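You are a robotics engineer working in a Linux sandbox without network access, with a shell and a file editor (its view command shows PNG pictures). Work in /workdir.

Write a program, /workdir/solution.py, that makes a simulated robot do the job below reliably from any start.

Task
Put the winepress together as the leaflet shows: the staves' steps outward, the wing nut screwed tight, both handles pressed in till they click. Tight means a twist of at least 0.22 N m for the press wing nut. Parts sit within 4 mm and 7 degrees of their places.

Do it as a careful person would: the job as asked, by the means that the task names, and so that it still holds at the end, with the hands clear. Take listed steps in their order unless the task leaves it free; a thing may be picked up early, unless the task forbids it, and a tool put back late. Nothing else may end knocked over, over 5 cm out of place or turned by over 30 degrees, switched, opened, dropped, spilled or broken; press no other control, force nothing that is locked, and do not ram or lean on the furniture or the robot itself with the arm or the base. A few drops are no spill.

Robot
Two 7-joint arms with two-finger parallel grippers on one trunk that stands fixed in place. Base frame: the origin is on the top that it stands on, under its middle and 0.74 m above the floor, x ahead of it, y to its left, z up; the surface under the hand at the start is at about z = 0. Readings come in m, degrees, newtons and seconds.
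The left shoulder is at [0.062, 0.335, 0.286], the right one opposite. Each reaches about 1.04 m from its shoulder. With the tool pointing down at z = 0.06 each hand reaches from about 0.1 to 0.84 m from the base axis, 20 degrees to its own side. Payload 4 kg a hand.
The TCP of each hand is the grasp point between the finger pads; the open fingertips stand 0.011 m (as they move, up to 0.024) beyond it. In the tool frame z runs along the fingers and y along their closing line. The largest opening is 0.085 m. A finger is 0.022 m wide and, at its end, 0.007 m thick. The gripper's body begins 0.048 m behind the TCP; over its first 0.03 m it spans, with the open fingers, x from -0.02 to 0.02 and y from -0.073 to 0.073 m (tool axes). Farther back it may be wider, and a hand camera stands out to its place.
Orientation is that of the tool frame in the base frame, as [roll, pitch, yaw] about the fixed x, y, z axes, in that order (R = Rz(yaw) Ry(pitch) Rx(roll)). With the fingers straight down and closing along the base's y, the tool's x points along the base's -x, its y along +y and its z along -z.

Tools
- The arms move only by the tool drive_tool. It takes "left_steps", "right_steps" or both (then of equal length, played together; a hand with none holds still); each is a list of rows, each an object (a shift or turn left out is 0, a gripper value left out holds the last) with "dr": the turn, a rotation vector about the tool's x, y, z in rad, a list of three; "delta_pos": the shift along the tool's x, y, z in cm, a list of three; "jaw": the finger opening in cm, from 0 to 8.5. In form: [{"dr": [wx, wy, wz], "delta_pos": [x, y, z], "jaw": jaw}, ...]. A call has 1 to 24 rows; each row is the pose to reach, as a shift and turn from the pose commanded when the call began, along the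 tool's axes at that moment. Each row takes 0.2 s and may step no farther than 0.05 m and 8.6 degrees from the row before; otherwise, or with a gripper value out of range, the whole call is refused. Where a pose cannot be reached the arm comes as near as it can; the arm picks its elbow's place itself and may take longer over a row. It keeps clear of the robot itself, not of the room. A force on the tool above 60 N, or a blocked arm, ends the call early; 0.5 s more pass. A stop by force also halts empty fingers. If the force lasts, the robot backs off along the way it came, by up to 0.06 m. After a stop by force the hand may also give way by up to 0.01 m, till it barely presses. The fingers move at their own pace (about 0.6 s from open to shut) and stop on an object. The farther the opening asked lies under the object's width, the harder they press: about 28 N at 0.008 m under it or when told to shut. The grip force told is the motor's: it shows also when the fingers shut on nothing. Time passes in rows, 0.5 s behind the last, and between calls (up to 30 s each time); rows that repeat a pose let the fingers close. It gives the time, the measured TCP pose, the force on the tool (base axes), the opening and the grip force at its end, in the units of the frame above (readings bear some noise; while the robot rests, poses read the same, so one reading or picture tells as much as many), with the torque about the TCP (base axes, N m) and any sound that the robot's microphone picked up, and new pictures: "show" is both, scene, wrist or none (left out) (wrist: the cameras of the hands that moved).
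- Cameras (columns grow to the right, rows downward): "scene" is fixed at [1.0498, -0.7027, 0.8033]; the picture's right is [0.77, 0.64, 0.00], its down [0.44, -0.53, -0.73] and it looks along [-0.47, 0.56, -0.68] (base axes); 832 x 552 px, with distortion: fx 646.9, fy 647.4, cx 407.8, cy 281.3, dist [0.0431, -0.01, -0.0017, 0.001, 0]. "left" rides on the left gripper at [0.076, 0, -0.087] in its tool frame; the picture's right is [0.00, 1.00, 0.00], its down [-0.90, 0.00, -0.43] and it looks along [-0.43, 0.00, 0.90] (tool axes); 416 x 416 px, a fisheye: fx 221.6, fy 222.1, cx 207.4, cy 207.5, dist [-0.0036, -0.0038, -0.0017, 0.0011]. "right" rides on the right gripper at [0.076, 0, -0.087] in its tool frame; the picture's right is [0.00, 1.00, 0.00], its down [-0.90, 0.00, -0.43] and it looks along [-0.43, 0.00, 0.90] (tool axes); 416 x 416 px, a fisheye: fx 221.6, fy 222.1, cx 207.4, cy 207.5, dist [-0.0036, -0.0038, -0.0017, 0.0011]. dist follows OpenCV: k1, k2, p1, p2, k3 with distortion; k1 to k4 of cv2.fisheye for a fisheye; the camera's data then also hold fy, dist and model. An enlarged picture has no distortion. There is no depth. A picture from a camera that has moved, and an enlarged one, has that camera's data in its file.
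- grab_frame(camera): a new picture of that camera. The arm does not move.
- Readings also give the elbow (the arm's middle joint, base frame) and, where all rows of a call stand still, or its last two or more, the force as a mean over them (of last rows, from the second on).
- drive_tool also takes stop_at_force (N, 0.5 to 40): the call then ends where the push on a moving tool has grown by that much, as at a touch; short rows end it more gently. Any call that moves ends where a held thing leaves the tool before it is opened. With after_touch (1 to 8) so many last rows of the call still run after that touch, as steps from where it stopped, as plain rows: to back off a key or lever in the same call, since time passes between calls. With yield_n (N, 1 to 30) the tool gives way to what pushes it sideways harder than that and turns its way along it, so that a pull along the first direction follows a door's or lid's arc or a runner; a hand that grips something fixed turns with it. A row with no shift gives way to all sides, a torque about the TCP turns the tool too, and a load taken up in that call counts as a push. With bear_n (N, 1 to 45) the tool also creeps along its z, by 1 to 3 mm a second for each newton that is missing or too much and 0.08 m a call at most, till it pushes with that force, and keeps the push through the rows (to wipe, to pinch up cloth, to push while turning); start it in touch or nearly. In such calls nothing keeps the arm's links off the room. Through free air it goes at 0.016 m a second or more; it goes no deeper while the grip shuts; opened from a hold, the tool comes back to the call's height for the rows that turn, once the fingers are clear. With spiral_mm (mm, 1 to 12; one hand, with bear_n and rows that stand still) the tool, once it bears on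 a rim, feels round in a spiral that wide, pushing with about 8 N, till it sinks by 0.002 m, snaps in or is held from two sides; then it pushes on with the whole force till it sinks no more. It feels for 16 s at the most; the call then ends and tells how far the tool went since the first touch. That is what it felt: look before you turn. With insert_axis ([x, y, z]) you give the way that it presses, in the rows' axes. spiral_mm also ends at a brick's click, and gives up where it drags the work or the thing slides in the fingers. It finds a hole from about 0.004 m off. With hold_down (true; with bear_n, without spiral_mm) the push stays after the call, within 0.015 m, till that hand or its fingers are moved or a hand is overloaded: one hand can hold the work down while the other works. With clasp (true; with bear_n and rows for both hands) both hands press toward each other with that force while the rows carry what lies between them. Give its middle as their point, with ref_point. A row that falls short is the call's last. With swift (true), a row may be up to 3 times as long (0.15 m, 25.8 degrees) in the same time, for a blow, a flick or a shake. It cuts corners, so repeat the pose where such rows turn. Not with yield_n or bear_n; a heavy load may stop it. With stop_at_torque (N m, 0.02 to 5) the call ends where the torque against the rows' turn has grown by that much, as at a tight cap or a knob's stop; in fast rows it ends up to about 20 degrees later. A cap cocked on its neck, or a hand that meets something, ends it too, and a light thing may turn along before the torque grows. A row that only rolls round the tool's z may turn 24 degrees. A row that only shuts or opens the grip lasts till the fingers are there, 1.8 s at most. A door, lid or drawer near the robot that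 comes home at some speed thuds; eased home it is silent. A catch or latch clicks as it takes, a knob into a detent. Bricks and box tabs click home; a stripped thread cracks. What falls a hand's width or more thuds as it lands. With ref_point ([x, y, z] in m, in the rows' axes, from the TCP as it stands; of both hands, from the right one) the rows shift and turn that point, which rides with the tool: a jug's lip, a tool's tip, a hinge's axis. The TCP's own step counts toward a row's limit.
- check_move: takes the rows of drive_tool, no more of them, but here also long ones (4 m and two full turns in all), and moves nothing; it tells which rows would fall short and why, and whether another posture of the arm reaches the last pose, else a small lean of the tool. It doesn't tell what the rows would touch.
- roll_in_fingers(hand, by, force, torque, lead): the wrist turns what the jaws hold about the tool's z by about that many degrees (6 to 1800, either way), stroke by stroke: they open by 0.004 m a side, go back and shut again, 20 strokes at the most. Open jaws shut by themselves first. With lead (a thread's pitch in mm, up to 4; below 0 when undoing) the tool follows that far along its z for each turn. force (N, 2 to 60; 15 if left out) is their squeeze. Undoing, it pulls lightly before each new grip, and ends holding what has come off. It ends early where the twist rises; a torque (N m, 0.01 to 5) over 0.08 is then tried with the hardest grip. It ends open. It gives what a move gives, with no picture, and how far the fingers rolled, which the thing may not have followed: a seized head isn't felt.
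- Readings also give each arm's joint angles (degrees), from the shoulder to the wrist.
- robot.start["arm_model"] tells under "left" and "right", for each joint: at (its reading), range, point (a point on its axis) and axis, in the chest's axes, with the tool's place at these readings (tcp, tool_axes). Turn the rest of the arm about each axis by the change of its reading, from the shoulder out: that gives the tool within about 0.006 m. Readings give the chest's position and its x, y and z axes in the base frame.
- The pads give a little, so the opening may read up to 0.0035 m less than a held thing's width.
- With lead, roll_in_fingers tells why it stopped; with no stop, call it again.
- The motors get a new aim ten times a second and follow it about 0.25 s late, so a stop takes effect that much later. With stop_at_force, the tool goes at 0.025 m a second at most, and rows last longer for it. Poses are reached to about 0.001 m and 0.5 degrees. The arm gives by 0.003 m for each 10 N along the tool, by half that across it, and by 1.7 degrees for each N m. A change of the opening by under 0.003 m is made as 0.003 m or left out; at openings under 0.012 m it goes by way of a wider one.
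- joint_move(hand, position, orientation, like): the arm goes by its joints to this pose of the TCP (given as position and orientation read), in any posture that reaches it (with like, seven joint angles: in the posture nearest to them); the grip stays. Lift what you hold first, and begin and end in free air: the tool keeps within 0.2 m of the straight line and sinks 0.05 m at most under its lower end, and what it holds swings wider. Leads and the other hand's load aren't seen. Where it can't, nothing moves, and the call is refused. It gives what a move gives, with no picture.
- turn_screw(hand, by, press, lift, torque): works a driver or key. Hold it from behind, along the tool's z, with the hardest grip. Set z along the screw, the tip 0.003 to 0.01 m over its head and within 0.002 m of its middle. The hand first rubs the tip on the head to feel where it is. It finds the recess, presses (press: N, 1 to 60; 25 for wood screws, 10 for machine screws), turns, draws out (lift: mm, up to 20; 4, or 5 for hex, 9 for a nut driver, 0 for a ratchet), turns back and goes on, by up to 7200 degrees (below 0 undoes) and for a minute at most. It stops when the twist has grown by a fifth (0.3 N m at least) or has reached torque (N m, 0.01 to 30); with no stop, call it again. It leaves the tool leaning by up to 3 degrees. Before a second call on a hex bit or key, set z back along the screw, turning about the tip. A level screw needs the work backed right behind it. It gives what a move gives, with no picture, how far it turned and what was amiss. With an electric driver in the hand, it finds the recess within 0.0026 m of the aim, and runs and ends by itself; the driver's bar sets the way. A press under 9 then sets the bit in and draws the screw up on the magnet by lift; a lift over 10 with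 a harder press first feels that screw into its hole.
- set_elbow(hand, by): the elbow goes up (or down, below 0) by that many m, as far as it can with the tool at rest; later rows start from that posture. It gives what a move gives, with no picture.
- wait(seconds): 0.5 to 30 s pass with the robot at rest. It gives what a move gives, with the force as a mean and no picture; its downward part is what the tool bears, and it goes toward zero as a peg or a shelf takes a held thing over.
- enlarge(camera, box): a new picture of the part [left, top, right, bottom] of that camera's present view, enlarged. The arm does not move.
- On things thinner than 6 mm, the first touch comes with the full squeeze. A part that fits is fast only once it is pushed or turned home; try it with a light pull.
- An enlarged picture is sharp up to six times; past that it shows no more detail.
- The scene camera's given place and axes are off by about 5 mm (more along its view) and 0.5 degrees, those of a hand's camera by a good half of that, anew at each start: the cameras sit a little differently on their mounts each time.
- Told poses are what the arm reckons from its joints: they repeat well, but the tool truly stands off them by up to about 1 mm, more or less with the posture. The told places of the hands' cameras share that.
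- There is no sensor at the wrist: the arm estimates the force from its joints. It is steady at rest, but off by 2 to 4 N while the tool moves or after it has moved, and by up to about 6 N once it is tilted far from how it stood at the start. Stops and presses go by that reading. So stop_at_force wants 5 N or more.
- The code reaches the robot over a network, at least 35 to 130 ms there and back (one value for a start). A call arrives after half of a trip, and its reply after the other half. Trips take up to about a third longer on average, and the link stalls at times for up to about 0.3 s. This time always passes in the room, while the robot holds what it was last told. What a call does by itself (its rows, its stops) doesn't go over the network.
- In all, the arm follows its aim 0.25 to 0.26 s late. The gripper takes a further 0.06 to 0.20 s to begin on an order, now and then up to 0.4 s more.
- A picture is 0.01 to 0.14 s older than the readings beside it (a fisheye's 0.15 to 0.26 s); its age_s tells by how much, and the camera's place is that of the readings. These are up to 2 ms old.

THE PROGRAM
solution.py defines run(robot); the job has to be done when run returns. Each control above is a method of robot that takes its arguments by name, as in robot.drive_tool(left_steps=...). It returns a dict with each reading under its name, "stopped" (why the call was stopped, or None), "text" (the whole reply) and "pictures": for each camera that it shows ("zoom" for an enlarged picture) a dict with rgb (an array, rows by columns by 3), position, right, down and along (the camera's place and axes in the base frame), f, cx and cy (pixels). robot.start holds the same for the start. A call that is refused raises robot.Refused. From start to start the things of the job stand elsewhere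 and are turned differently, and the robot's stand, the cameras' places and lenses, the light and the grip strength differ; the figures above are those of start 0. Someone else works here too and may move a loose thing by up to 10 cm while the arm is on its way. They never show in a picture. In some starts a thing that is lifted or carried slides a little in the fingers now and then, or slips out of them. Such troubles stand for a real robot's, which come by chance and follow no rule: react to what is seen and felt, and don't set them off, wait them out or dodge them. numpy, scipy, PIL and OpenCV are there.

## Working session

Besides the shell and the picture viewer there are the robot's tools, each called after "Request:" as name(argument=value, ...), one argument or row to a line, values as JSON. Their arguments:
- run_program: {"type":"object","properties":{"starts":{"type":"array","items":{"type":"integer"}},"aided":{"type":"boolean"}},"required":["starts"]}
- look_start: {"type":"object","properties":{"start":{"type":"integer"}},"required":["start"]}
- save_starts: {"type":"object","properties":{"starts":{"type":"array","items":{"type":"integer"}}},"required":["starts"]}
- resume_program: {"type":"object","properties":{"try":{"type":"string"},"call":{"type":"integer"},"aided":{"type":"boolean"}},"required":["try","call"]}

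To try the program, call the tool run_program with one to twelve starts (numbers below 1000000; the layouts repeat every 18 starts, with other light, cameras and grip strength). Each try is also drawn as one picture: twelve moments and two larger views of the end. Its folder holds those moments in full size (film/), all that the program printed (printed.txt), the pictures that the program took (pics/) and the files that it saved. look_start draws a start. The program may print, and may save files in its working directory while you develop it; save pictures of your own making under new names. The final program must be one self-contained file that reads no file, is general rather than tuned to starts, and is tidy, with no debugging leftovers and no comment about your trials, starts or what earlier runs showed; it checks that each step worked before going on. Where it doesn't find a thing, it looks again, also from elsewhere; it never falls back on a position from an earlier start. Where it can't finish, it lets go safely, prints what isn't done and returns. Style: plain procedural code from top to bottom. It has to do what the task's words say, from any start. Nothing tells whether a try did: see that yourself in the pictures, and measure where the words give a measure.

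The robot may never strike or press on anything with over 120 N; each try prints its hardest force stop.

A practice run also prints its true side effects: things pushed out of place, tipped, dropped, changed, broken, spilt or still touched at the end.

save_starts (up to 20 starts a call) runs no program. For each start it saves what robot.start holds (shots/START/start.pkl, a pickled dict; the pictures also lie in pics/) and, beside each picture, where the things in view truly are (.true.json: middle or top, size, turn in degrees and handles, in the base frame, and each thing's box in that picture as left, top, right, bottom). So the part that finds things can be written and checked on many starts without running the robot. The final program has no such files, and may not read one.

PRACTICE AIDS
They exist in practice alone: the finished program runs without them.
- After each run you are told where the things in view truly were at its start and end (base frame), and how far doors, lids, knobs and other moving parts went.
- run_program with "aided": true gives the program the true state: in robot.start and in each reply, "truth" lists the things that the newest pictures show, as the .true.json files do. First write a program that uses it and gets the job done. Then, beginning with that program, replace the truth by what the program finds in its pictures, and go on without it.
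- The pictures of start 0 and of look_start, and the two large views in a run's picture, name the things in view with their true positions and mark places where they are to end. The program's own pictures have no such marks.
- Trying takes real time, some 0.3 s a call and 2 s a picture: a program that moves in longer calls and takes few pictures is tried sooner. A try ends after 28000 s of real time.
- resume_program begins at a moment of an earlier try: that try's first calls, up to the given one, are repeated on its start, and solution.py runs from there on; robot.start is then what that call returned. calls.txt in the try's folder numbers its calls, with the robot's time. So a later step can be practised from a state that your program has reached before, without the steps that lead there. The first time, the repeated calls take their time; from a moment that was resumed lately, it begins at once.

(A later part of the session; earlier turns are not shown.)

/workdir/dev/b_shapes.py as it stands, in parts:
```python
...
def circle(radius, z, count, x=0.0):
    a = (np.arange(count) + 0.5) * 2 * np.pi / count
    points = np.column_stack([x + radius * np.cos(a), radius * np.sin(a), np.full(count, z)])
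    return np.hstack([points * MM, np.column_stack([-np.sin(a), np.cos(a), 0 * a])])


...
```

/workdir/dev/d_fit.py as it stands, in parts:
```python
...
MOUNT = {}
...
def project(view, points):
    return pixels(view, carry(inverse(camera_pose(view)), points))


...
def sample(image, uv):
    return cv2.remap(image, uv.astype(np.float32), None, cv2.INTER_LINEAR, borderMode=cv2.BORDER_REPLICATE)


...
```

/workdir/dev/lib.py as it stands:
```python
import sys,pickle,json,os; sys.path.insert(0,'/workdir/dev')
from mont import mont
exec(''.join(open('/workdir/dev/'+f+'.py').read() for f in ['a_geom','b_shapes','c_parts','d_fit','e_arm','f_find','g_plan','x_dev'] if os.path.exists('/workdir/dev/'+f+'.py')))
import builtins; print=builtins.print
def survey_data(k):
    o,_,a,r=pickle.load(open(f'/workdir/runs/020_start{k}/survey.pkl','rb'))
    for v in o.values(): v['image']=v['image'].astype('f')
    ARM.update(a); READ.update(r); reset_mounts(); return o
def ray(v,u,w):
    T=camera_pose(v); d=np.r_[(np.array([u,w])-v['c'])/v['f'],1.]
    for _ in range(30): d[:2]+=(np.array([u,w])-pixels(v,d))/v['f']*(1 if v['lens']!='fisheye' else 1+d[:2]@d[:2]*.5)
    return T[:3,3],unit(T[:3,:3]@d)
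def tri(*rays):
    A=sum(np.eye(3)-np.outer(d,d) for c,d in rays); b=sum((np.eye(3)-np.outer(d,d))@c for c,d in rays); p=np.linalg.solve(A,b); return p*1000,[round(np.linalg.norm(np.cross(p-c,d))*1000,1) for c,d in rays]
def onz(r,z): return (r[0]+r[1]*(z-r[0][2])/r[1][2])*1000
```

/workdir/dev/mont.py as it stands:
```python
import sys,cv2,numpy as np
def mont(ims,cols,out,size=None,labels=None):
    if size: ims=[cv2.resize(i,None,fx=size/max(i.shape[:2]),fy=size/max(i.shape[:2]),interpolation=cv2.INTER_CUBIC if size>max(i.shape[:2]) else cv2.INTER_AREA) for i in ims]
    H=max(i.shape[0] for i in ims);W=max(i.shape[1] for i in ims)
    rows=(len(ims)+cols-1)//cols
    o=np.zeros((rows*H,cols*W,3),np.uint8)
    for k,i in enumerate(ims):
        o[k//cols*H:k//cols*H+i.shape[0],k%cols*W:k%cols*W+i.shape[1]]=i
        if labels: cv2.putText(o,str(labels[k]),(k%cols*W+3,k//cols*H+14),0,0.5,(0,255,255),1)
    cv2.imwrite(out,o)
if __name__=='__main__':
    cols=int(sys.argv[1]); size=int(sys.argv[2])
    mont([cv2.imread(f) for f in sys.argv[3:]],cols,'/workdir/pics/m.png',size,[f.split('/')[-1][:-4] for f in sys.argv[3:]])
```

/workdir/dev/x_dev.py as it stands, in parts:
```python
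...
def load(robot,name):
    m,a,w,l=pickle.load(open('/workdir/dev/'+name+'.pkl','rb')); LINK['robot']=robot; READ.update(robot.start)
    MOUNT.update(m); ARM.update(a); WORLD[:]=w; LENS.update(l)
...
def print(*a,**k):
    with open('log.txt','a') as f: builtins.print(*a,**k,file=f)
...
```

View /workdir/pics/m1.png

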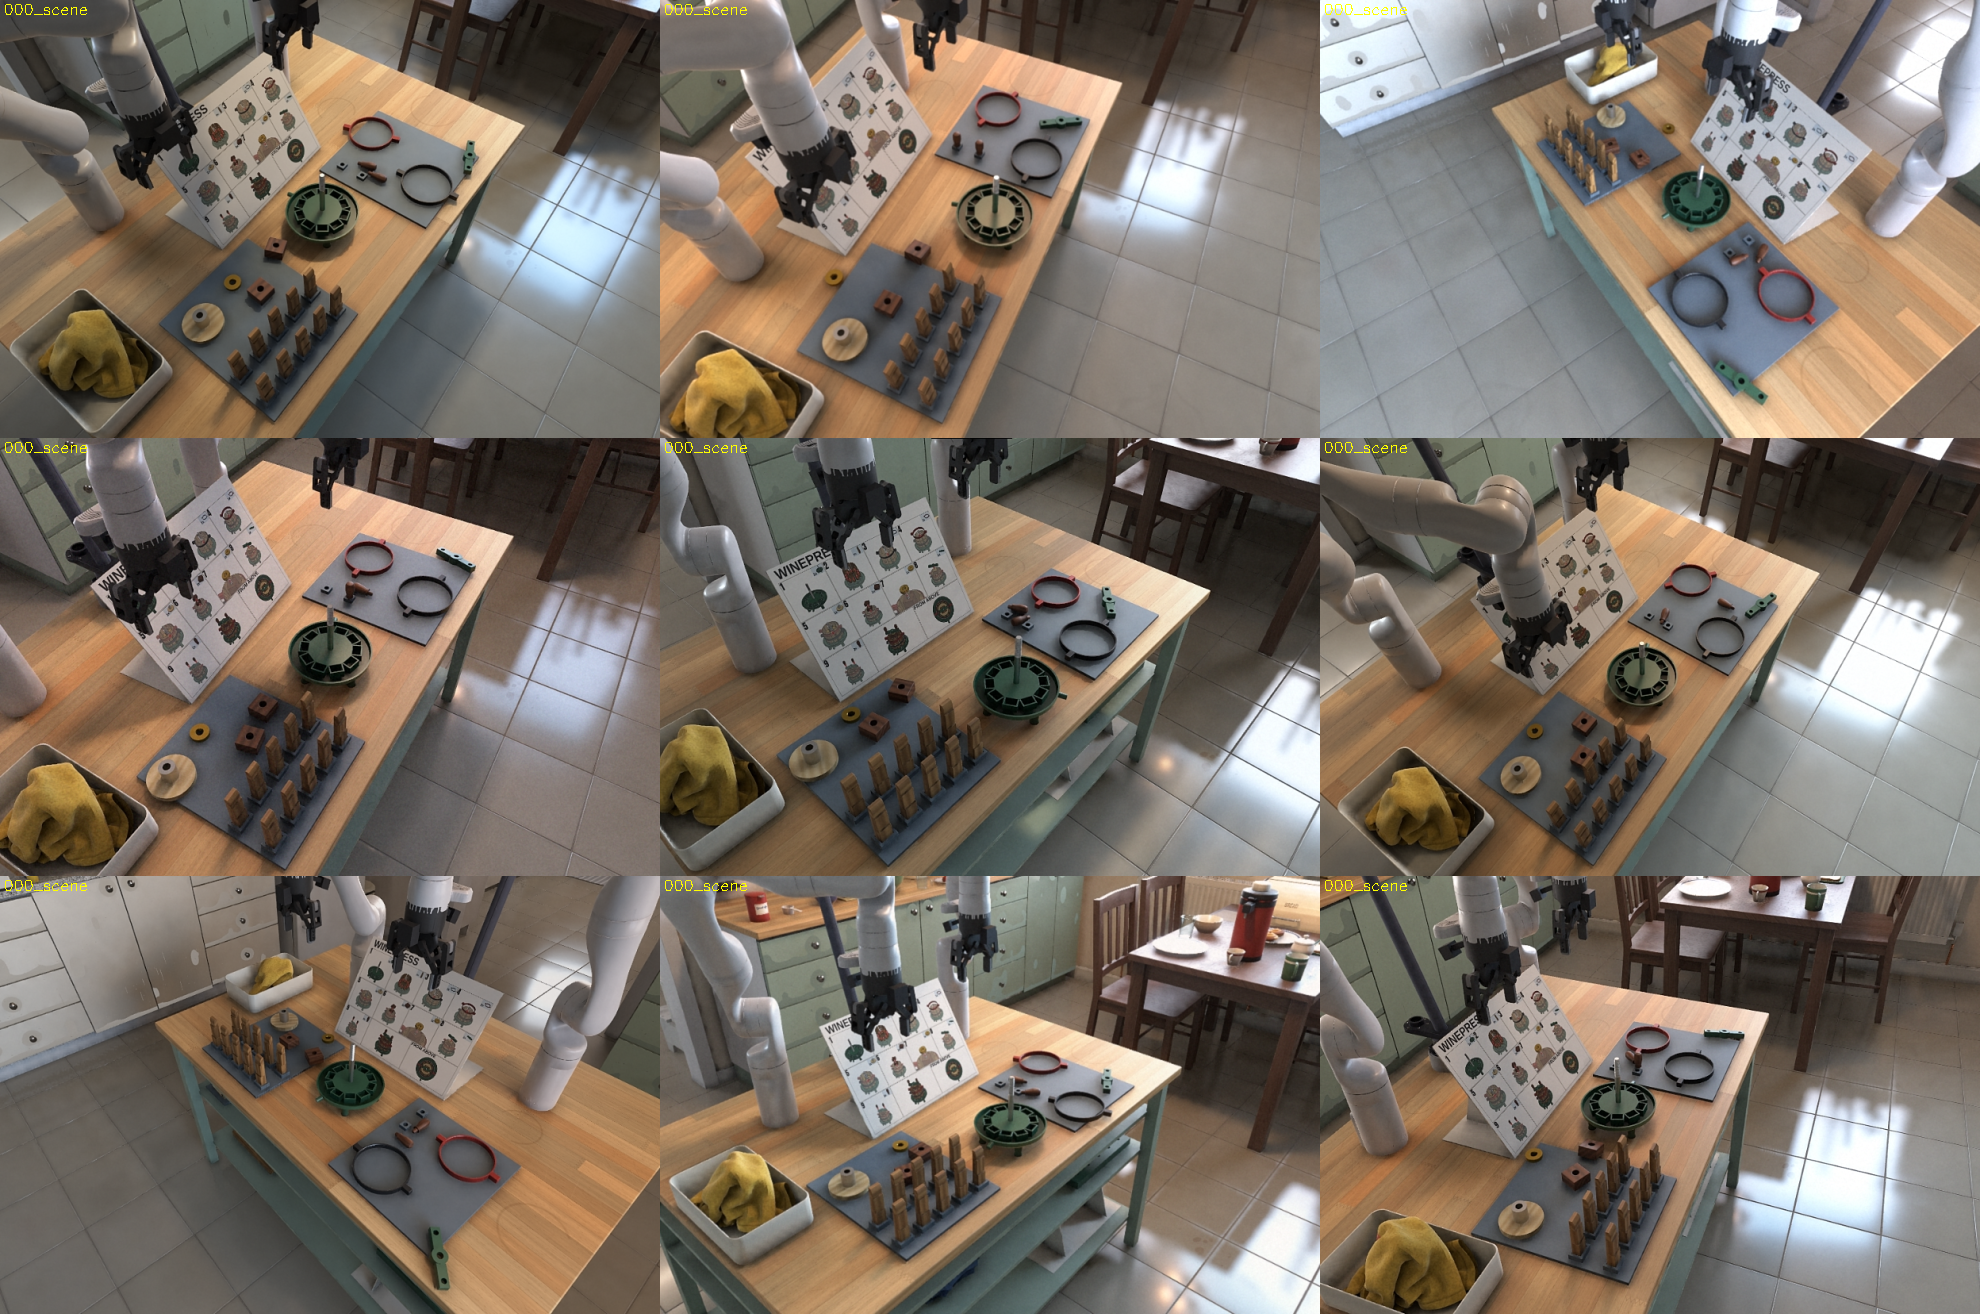

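View /workdir/pics/m.png

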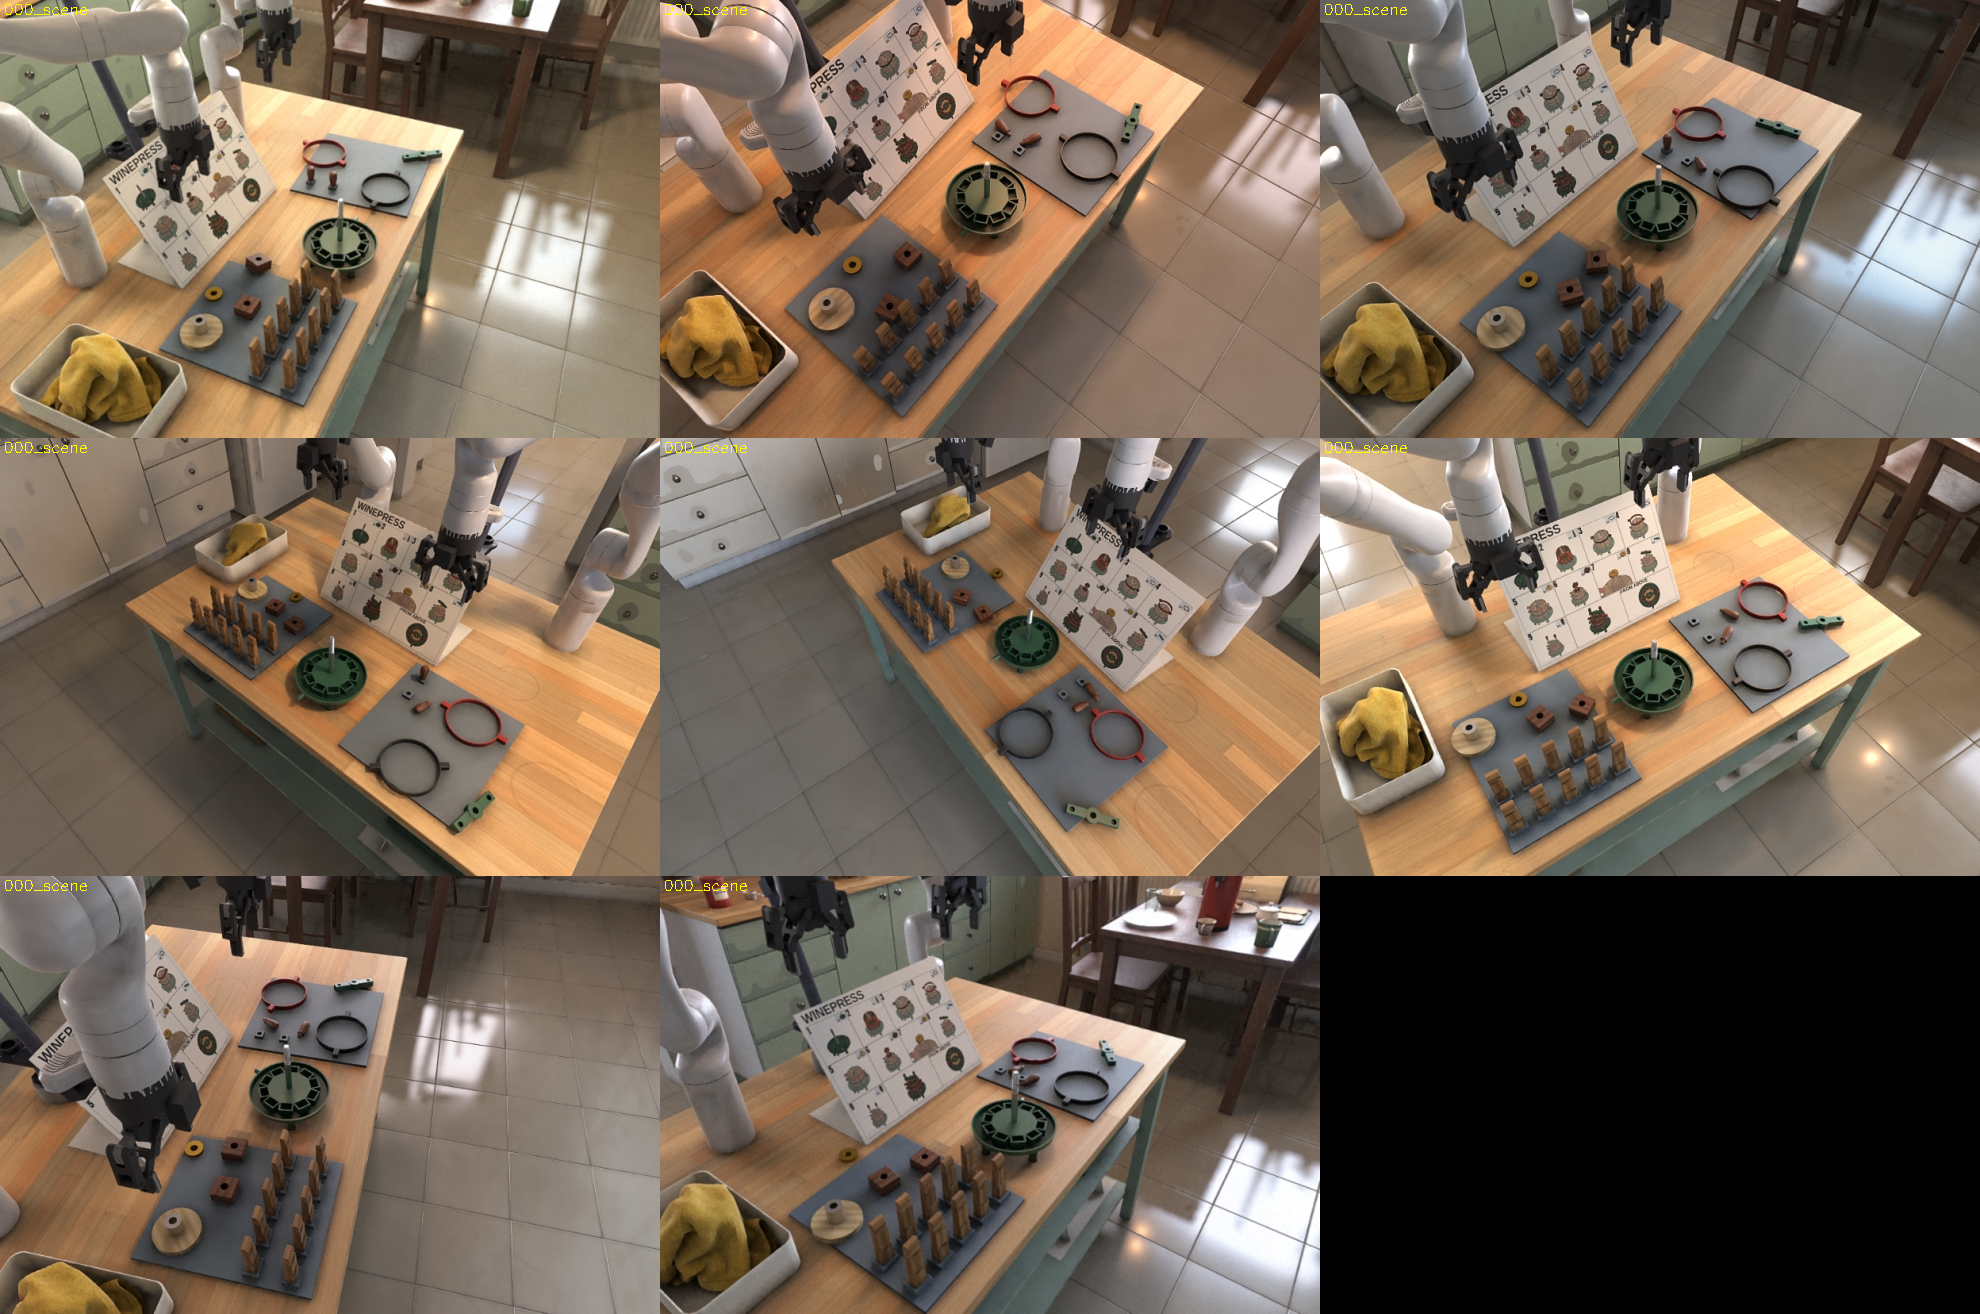

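```bash
cd /workdir; cat > /tmp/t1.py <<'E'
exec(open('/workdir/dev/lib.py').read())
o=survey_data(0)
m=pickle.load(open('/workdir/dev/s1.pkl','rb'))[0]; MOUNT.update(m)
s=o['scene']; r=o['rightall']
def R(u,v): return ray(r,(u-832)/1.5,v/1.5)
print('bottom -y',onz(ray(s,283,304),0),tri(ray(s,283,304),R(1089,268)))
print('bottom +y',onz(ray(s,427,195),0),tri(ray(s,427,195),R(888,280)))
print('top -y',tri(ray(s,195,149),R(1072,471)))
print('back',onz(ray(s,214,262),0))
for z in (.24,.25,.26,.27,.28): print(z,onz(ray(s,369,57),z),onz(ray(s,195,149),z))
print('tub',tri(ray(s,62,348),R(1281,363)),tri(ray(s,165,440),R(1296,195)),tri(ray(s,52,540),R(1391,212)))
ims=[np.clip(o[k]['image'],0,255).astype('u1')[...,::-1] for k in ('leftall','rightall','left','right','leftmid','rightmid')]
mont(ims,3,'/workdir/pics/m.png',624)
E
python3 /tmp/t1.py; cat shots/0/pics/000_scene.true.json | head -c 1500
```

```text
bottom -y [ 367.79 -232.74    0.  ] (array([ 377.9 , -238.85,   11.25]), [np.float64(0.7), np.float64(0.7)])
bottom +y [360.73 184.65   0.  ] (array([370.54, 172.14,  11.45]), [np.float64(0.1), np.float64(0.1)])
top -y (array([ 222.9 , -239.41,  261.3 ]), [np.float64(1.8), np.float64(1.8)])
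back [ 183.67 -239.03    0.  ]
0.24 [181.09 216.33 240.  ] [ 193.81 -221.96  240.  ]
0.25 [196.51 200.   250.  ] [ 209.   -230.56  250.  ]
0.26 [211.92 183.67 260.  ] [ 224.19 -239.17  260.  ]
0.27 [227.34 167.34 270.  ] [ 239.39 -247.78  270.  ]
0.28 [242.76 151.01 280.  ] [ 254.58 -256.38  280.  ]
tub (array([ 243.31, -547.54,   73.7 ]), [np.float64(1.9), np.float64(1.9)]) (array([ 500.78, -538.18,   63.96]), [np.float64(9.2), np.float64(9.2)]) (array([ 506.63, -707.3 ,   68.08]), [np.float64(1.8), np.float64(1.8)])
{"time_s": 0.0, "things": [{"name": "winepress stand", "centre": [0.525, -0.076, 0.088], "size": [0.18, 0.197, 0.176], "yaw": -119.0, "tilt": 0, "foot_top_z": [0.0, 0.176], "box": [358, 218, 462, 329]}, {"name": "oak stave", "centre": [0.685, -0.467, 0.058], "size": [0.017, 0.024, 0.1], "yaw": 0.0, "tilt": 0, "foot_top_z": [0.008, 0.108], "box": [292, 454, 323, 512]}, {"name": "oak stave", "centre": [0.685, -0.411, 0.058], "size": [0.017, 0.024, 0.1], "yaw": 0.0, "tilt": 0, "foot_top_z": [0.008, 0.108], "box": [325, 424, 352, 482]}, {"name": "oak stave", "centre": [0.685, -0.355, 0.058], "size": [0.017, 0.024, 0.1], "yaw": 0.0, "tilt": 0, "foot_top_z": [0.008, 0.108], "box": [355, 397, 379, 453]}, {"name": "oak stave", "centre": [0.685, -0.299, 0.058], "size": [0.017, 0.024, 0.1], "yaw": 0.0, "tilt": 0, "foot_top_z": [0.008, 0.108], "box": [384, 371, 405, 426]}, {"name": "oak stave", "centre": [0.685, -0.243, 0.058], "size": [0.017, 0.024, 0.1], "yaw": 0.0, "tilt": 0, "foot_top_z": [0.008, 0.108], "box": [409, 348, 429, 402]}, {"name": "oak stave", "centre": [0.615, -0.467, 0.058], "size": [0.017, 0.024, 0.1], "yaw": 0.0, "tilt": 0, "foot_top_z": [0.008, 0.108], "box": [253, 423, 286, 480]}, {"name": "oak stave", "centre": [0.615, -0.411, 0.058], "size": [0.017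, 0.024, 0.1], "yaw": 0.0, "tilt": 0, "foot_top_z": [0.008, 0.108], "box": [287, 396, 316, 453]}, {"name": "oak stave", "centre": [0.615, -0.355, 0.058], "size": [0.017, 0.024, 0.1], "yaw": 0.0, "tilt": 0, "foot_top_z":
```

View /workdir/pics/m.png

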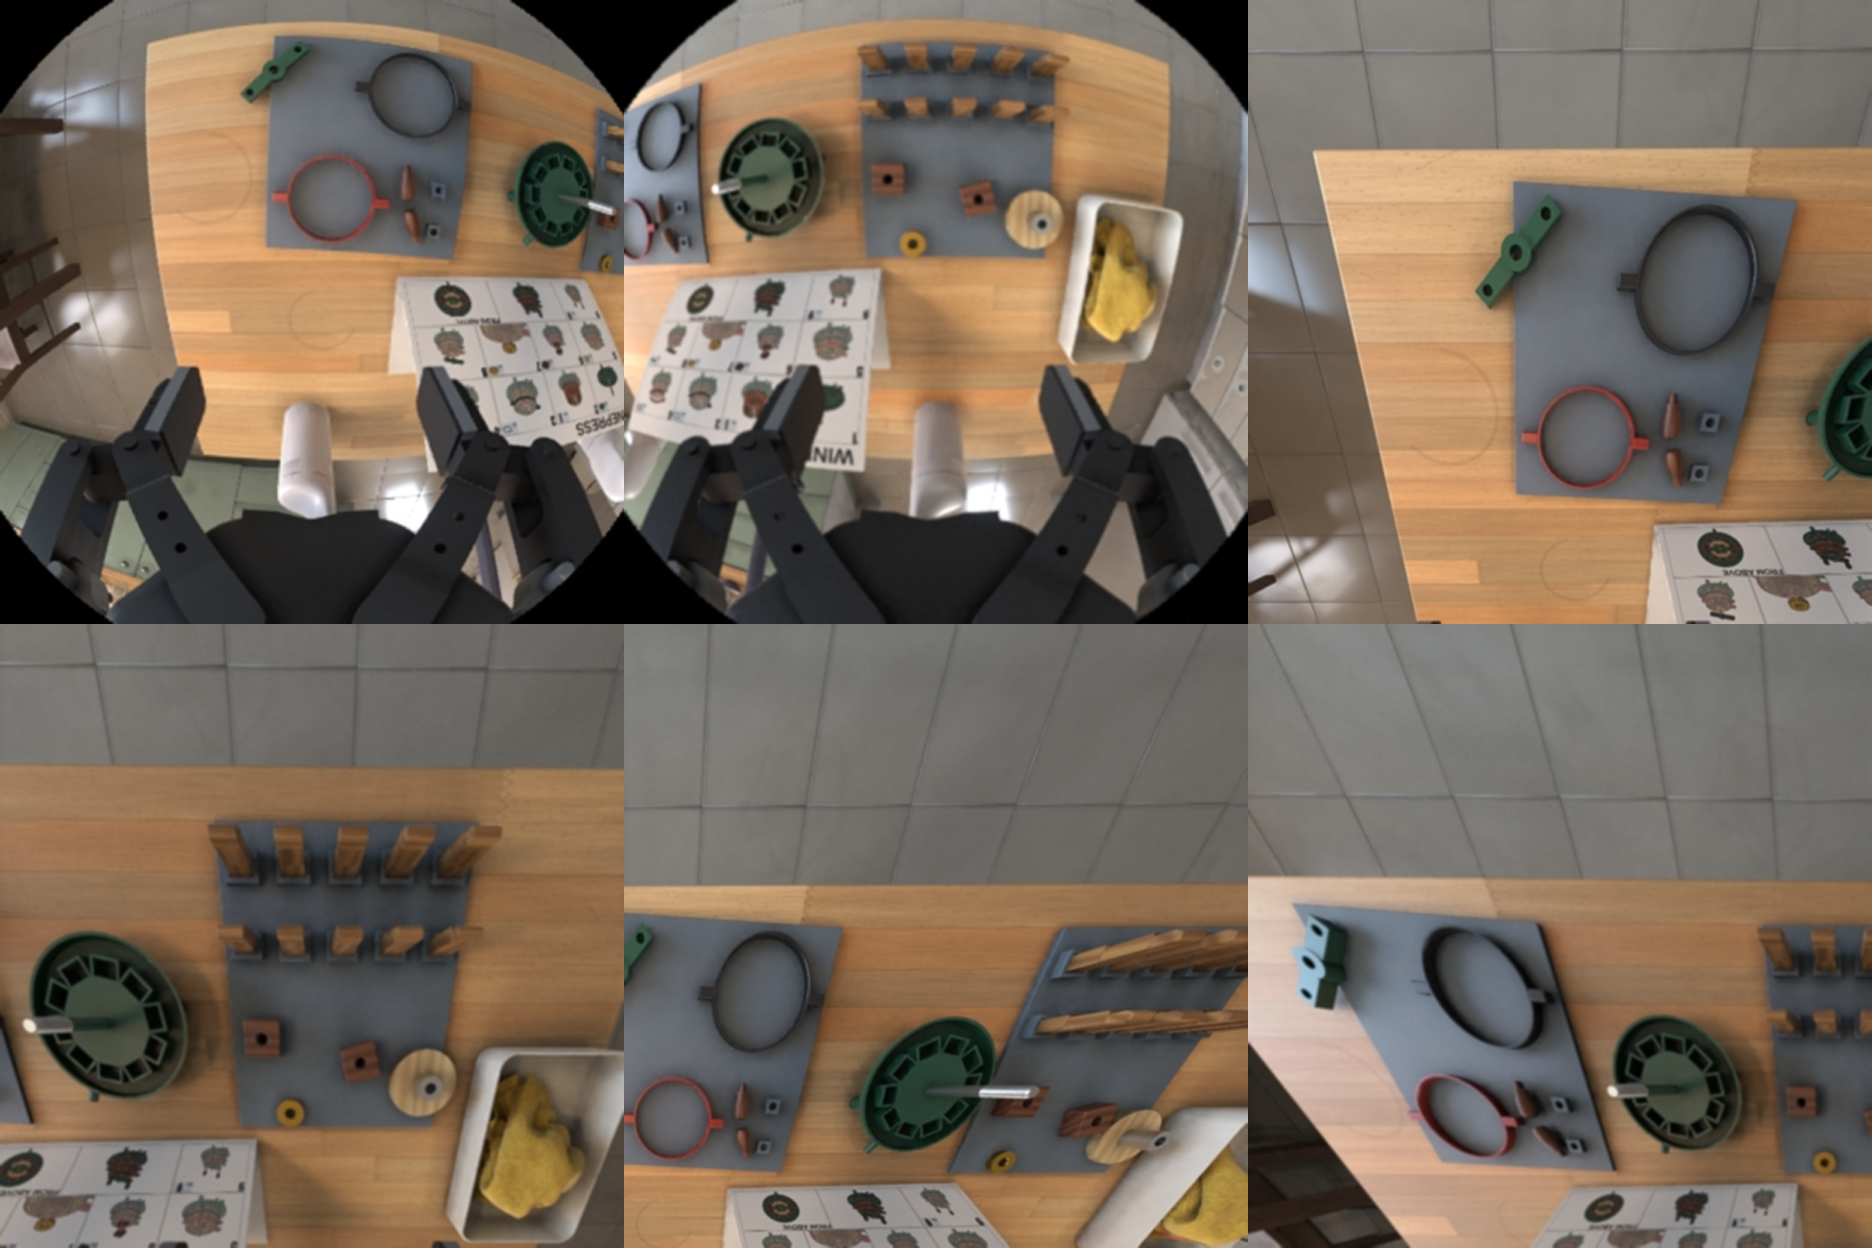

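```bash
cd /workdir; cat > /tmp/t2.py <<'E'
exec(open('/workdir/dev/lib.py').read())
ims=[]
for k in (0,2,3,7,9,13,16,17):
    o=survey_data(k)
    xs=np.arange(.85,.15,-.002); ys=np.arange(.6,-.8,-.002)
    G=np.stack(np.broadcast_arrays(xs[:,None],ys[None,:],.008),-1)
    a=sample(o['leftall']['image'],project(o['leftall'],G)); b=sample(o['rightall']['image'],project(o['rightall'],G))
    im=np.where((ys>0)[None,:,None],a,b); im=np.ascontiguousarray(np.clip(im,0,255).astype('u1')[...,::-1])
    for x in np.arange(.2,.85,.1):
        for y in np.arange(-.7,.6,.1): cv2.circle(im,(int(round((.6-y)/.002)),int(round((.85-x)/.002))),1,(255,0,0),-1)
    ims.append(im)
mont(ims,2,'/workdir/pics/m.png',900,[0,2,3,7,9,13,16,17])
E
python3 /tmp/t2.py; ls runs/00[5-9]_start0/pics | head -60
```

```text
runs/005_start0/pics:
000_left.json
000_left.png
000_right.json
000_right.png
000_scene.json
000_scene.png
008_right.json
008_right.png
009_zoom.json
009_zoom.png
011_right.json
011_right.png
012_zoom.json
012_zoom.png
013_zoom.json
013_zoom.png
016_right.json
016_right.png
017_zoom.json
017_zoom.png
018_zoom.json
018_zoom.png
020_right.json
020_right.png
021_zoom.json
021_zoom.png
023_right.json
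023_right.png
024_zoom.json
024_zoom.png
025_zoom.json
025_zoom.png
028_right.json
028_right.png
029_zoom.json
029_zoom.png
031_right.json
031_right.png
032_zoom.json
032_zoom.png
033_zoom.json
033_zoom.png
038_right.json
038_right.png
039_zoom.json
039_zoom.png
044_right.json
044_right.png
045_zoom.json
045_zoom.png
050_right.json
050_right.png
051_zoom.json
051_zoom.png
056_right.json
056_right.png
057_zoom.json
057_zoom.png
062_right.json
```

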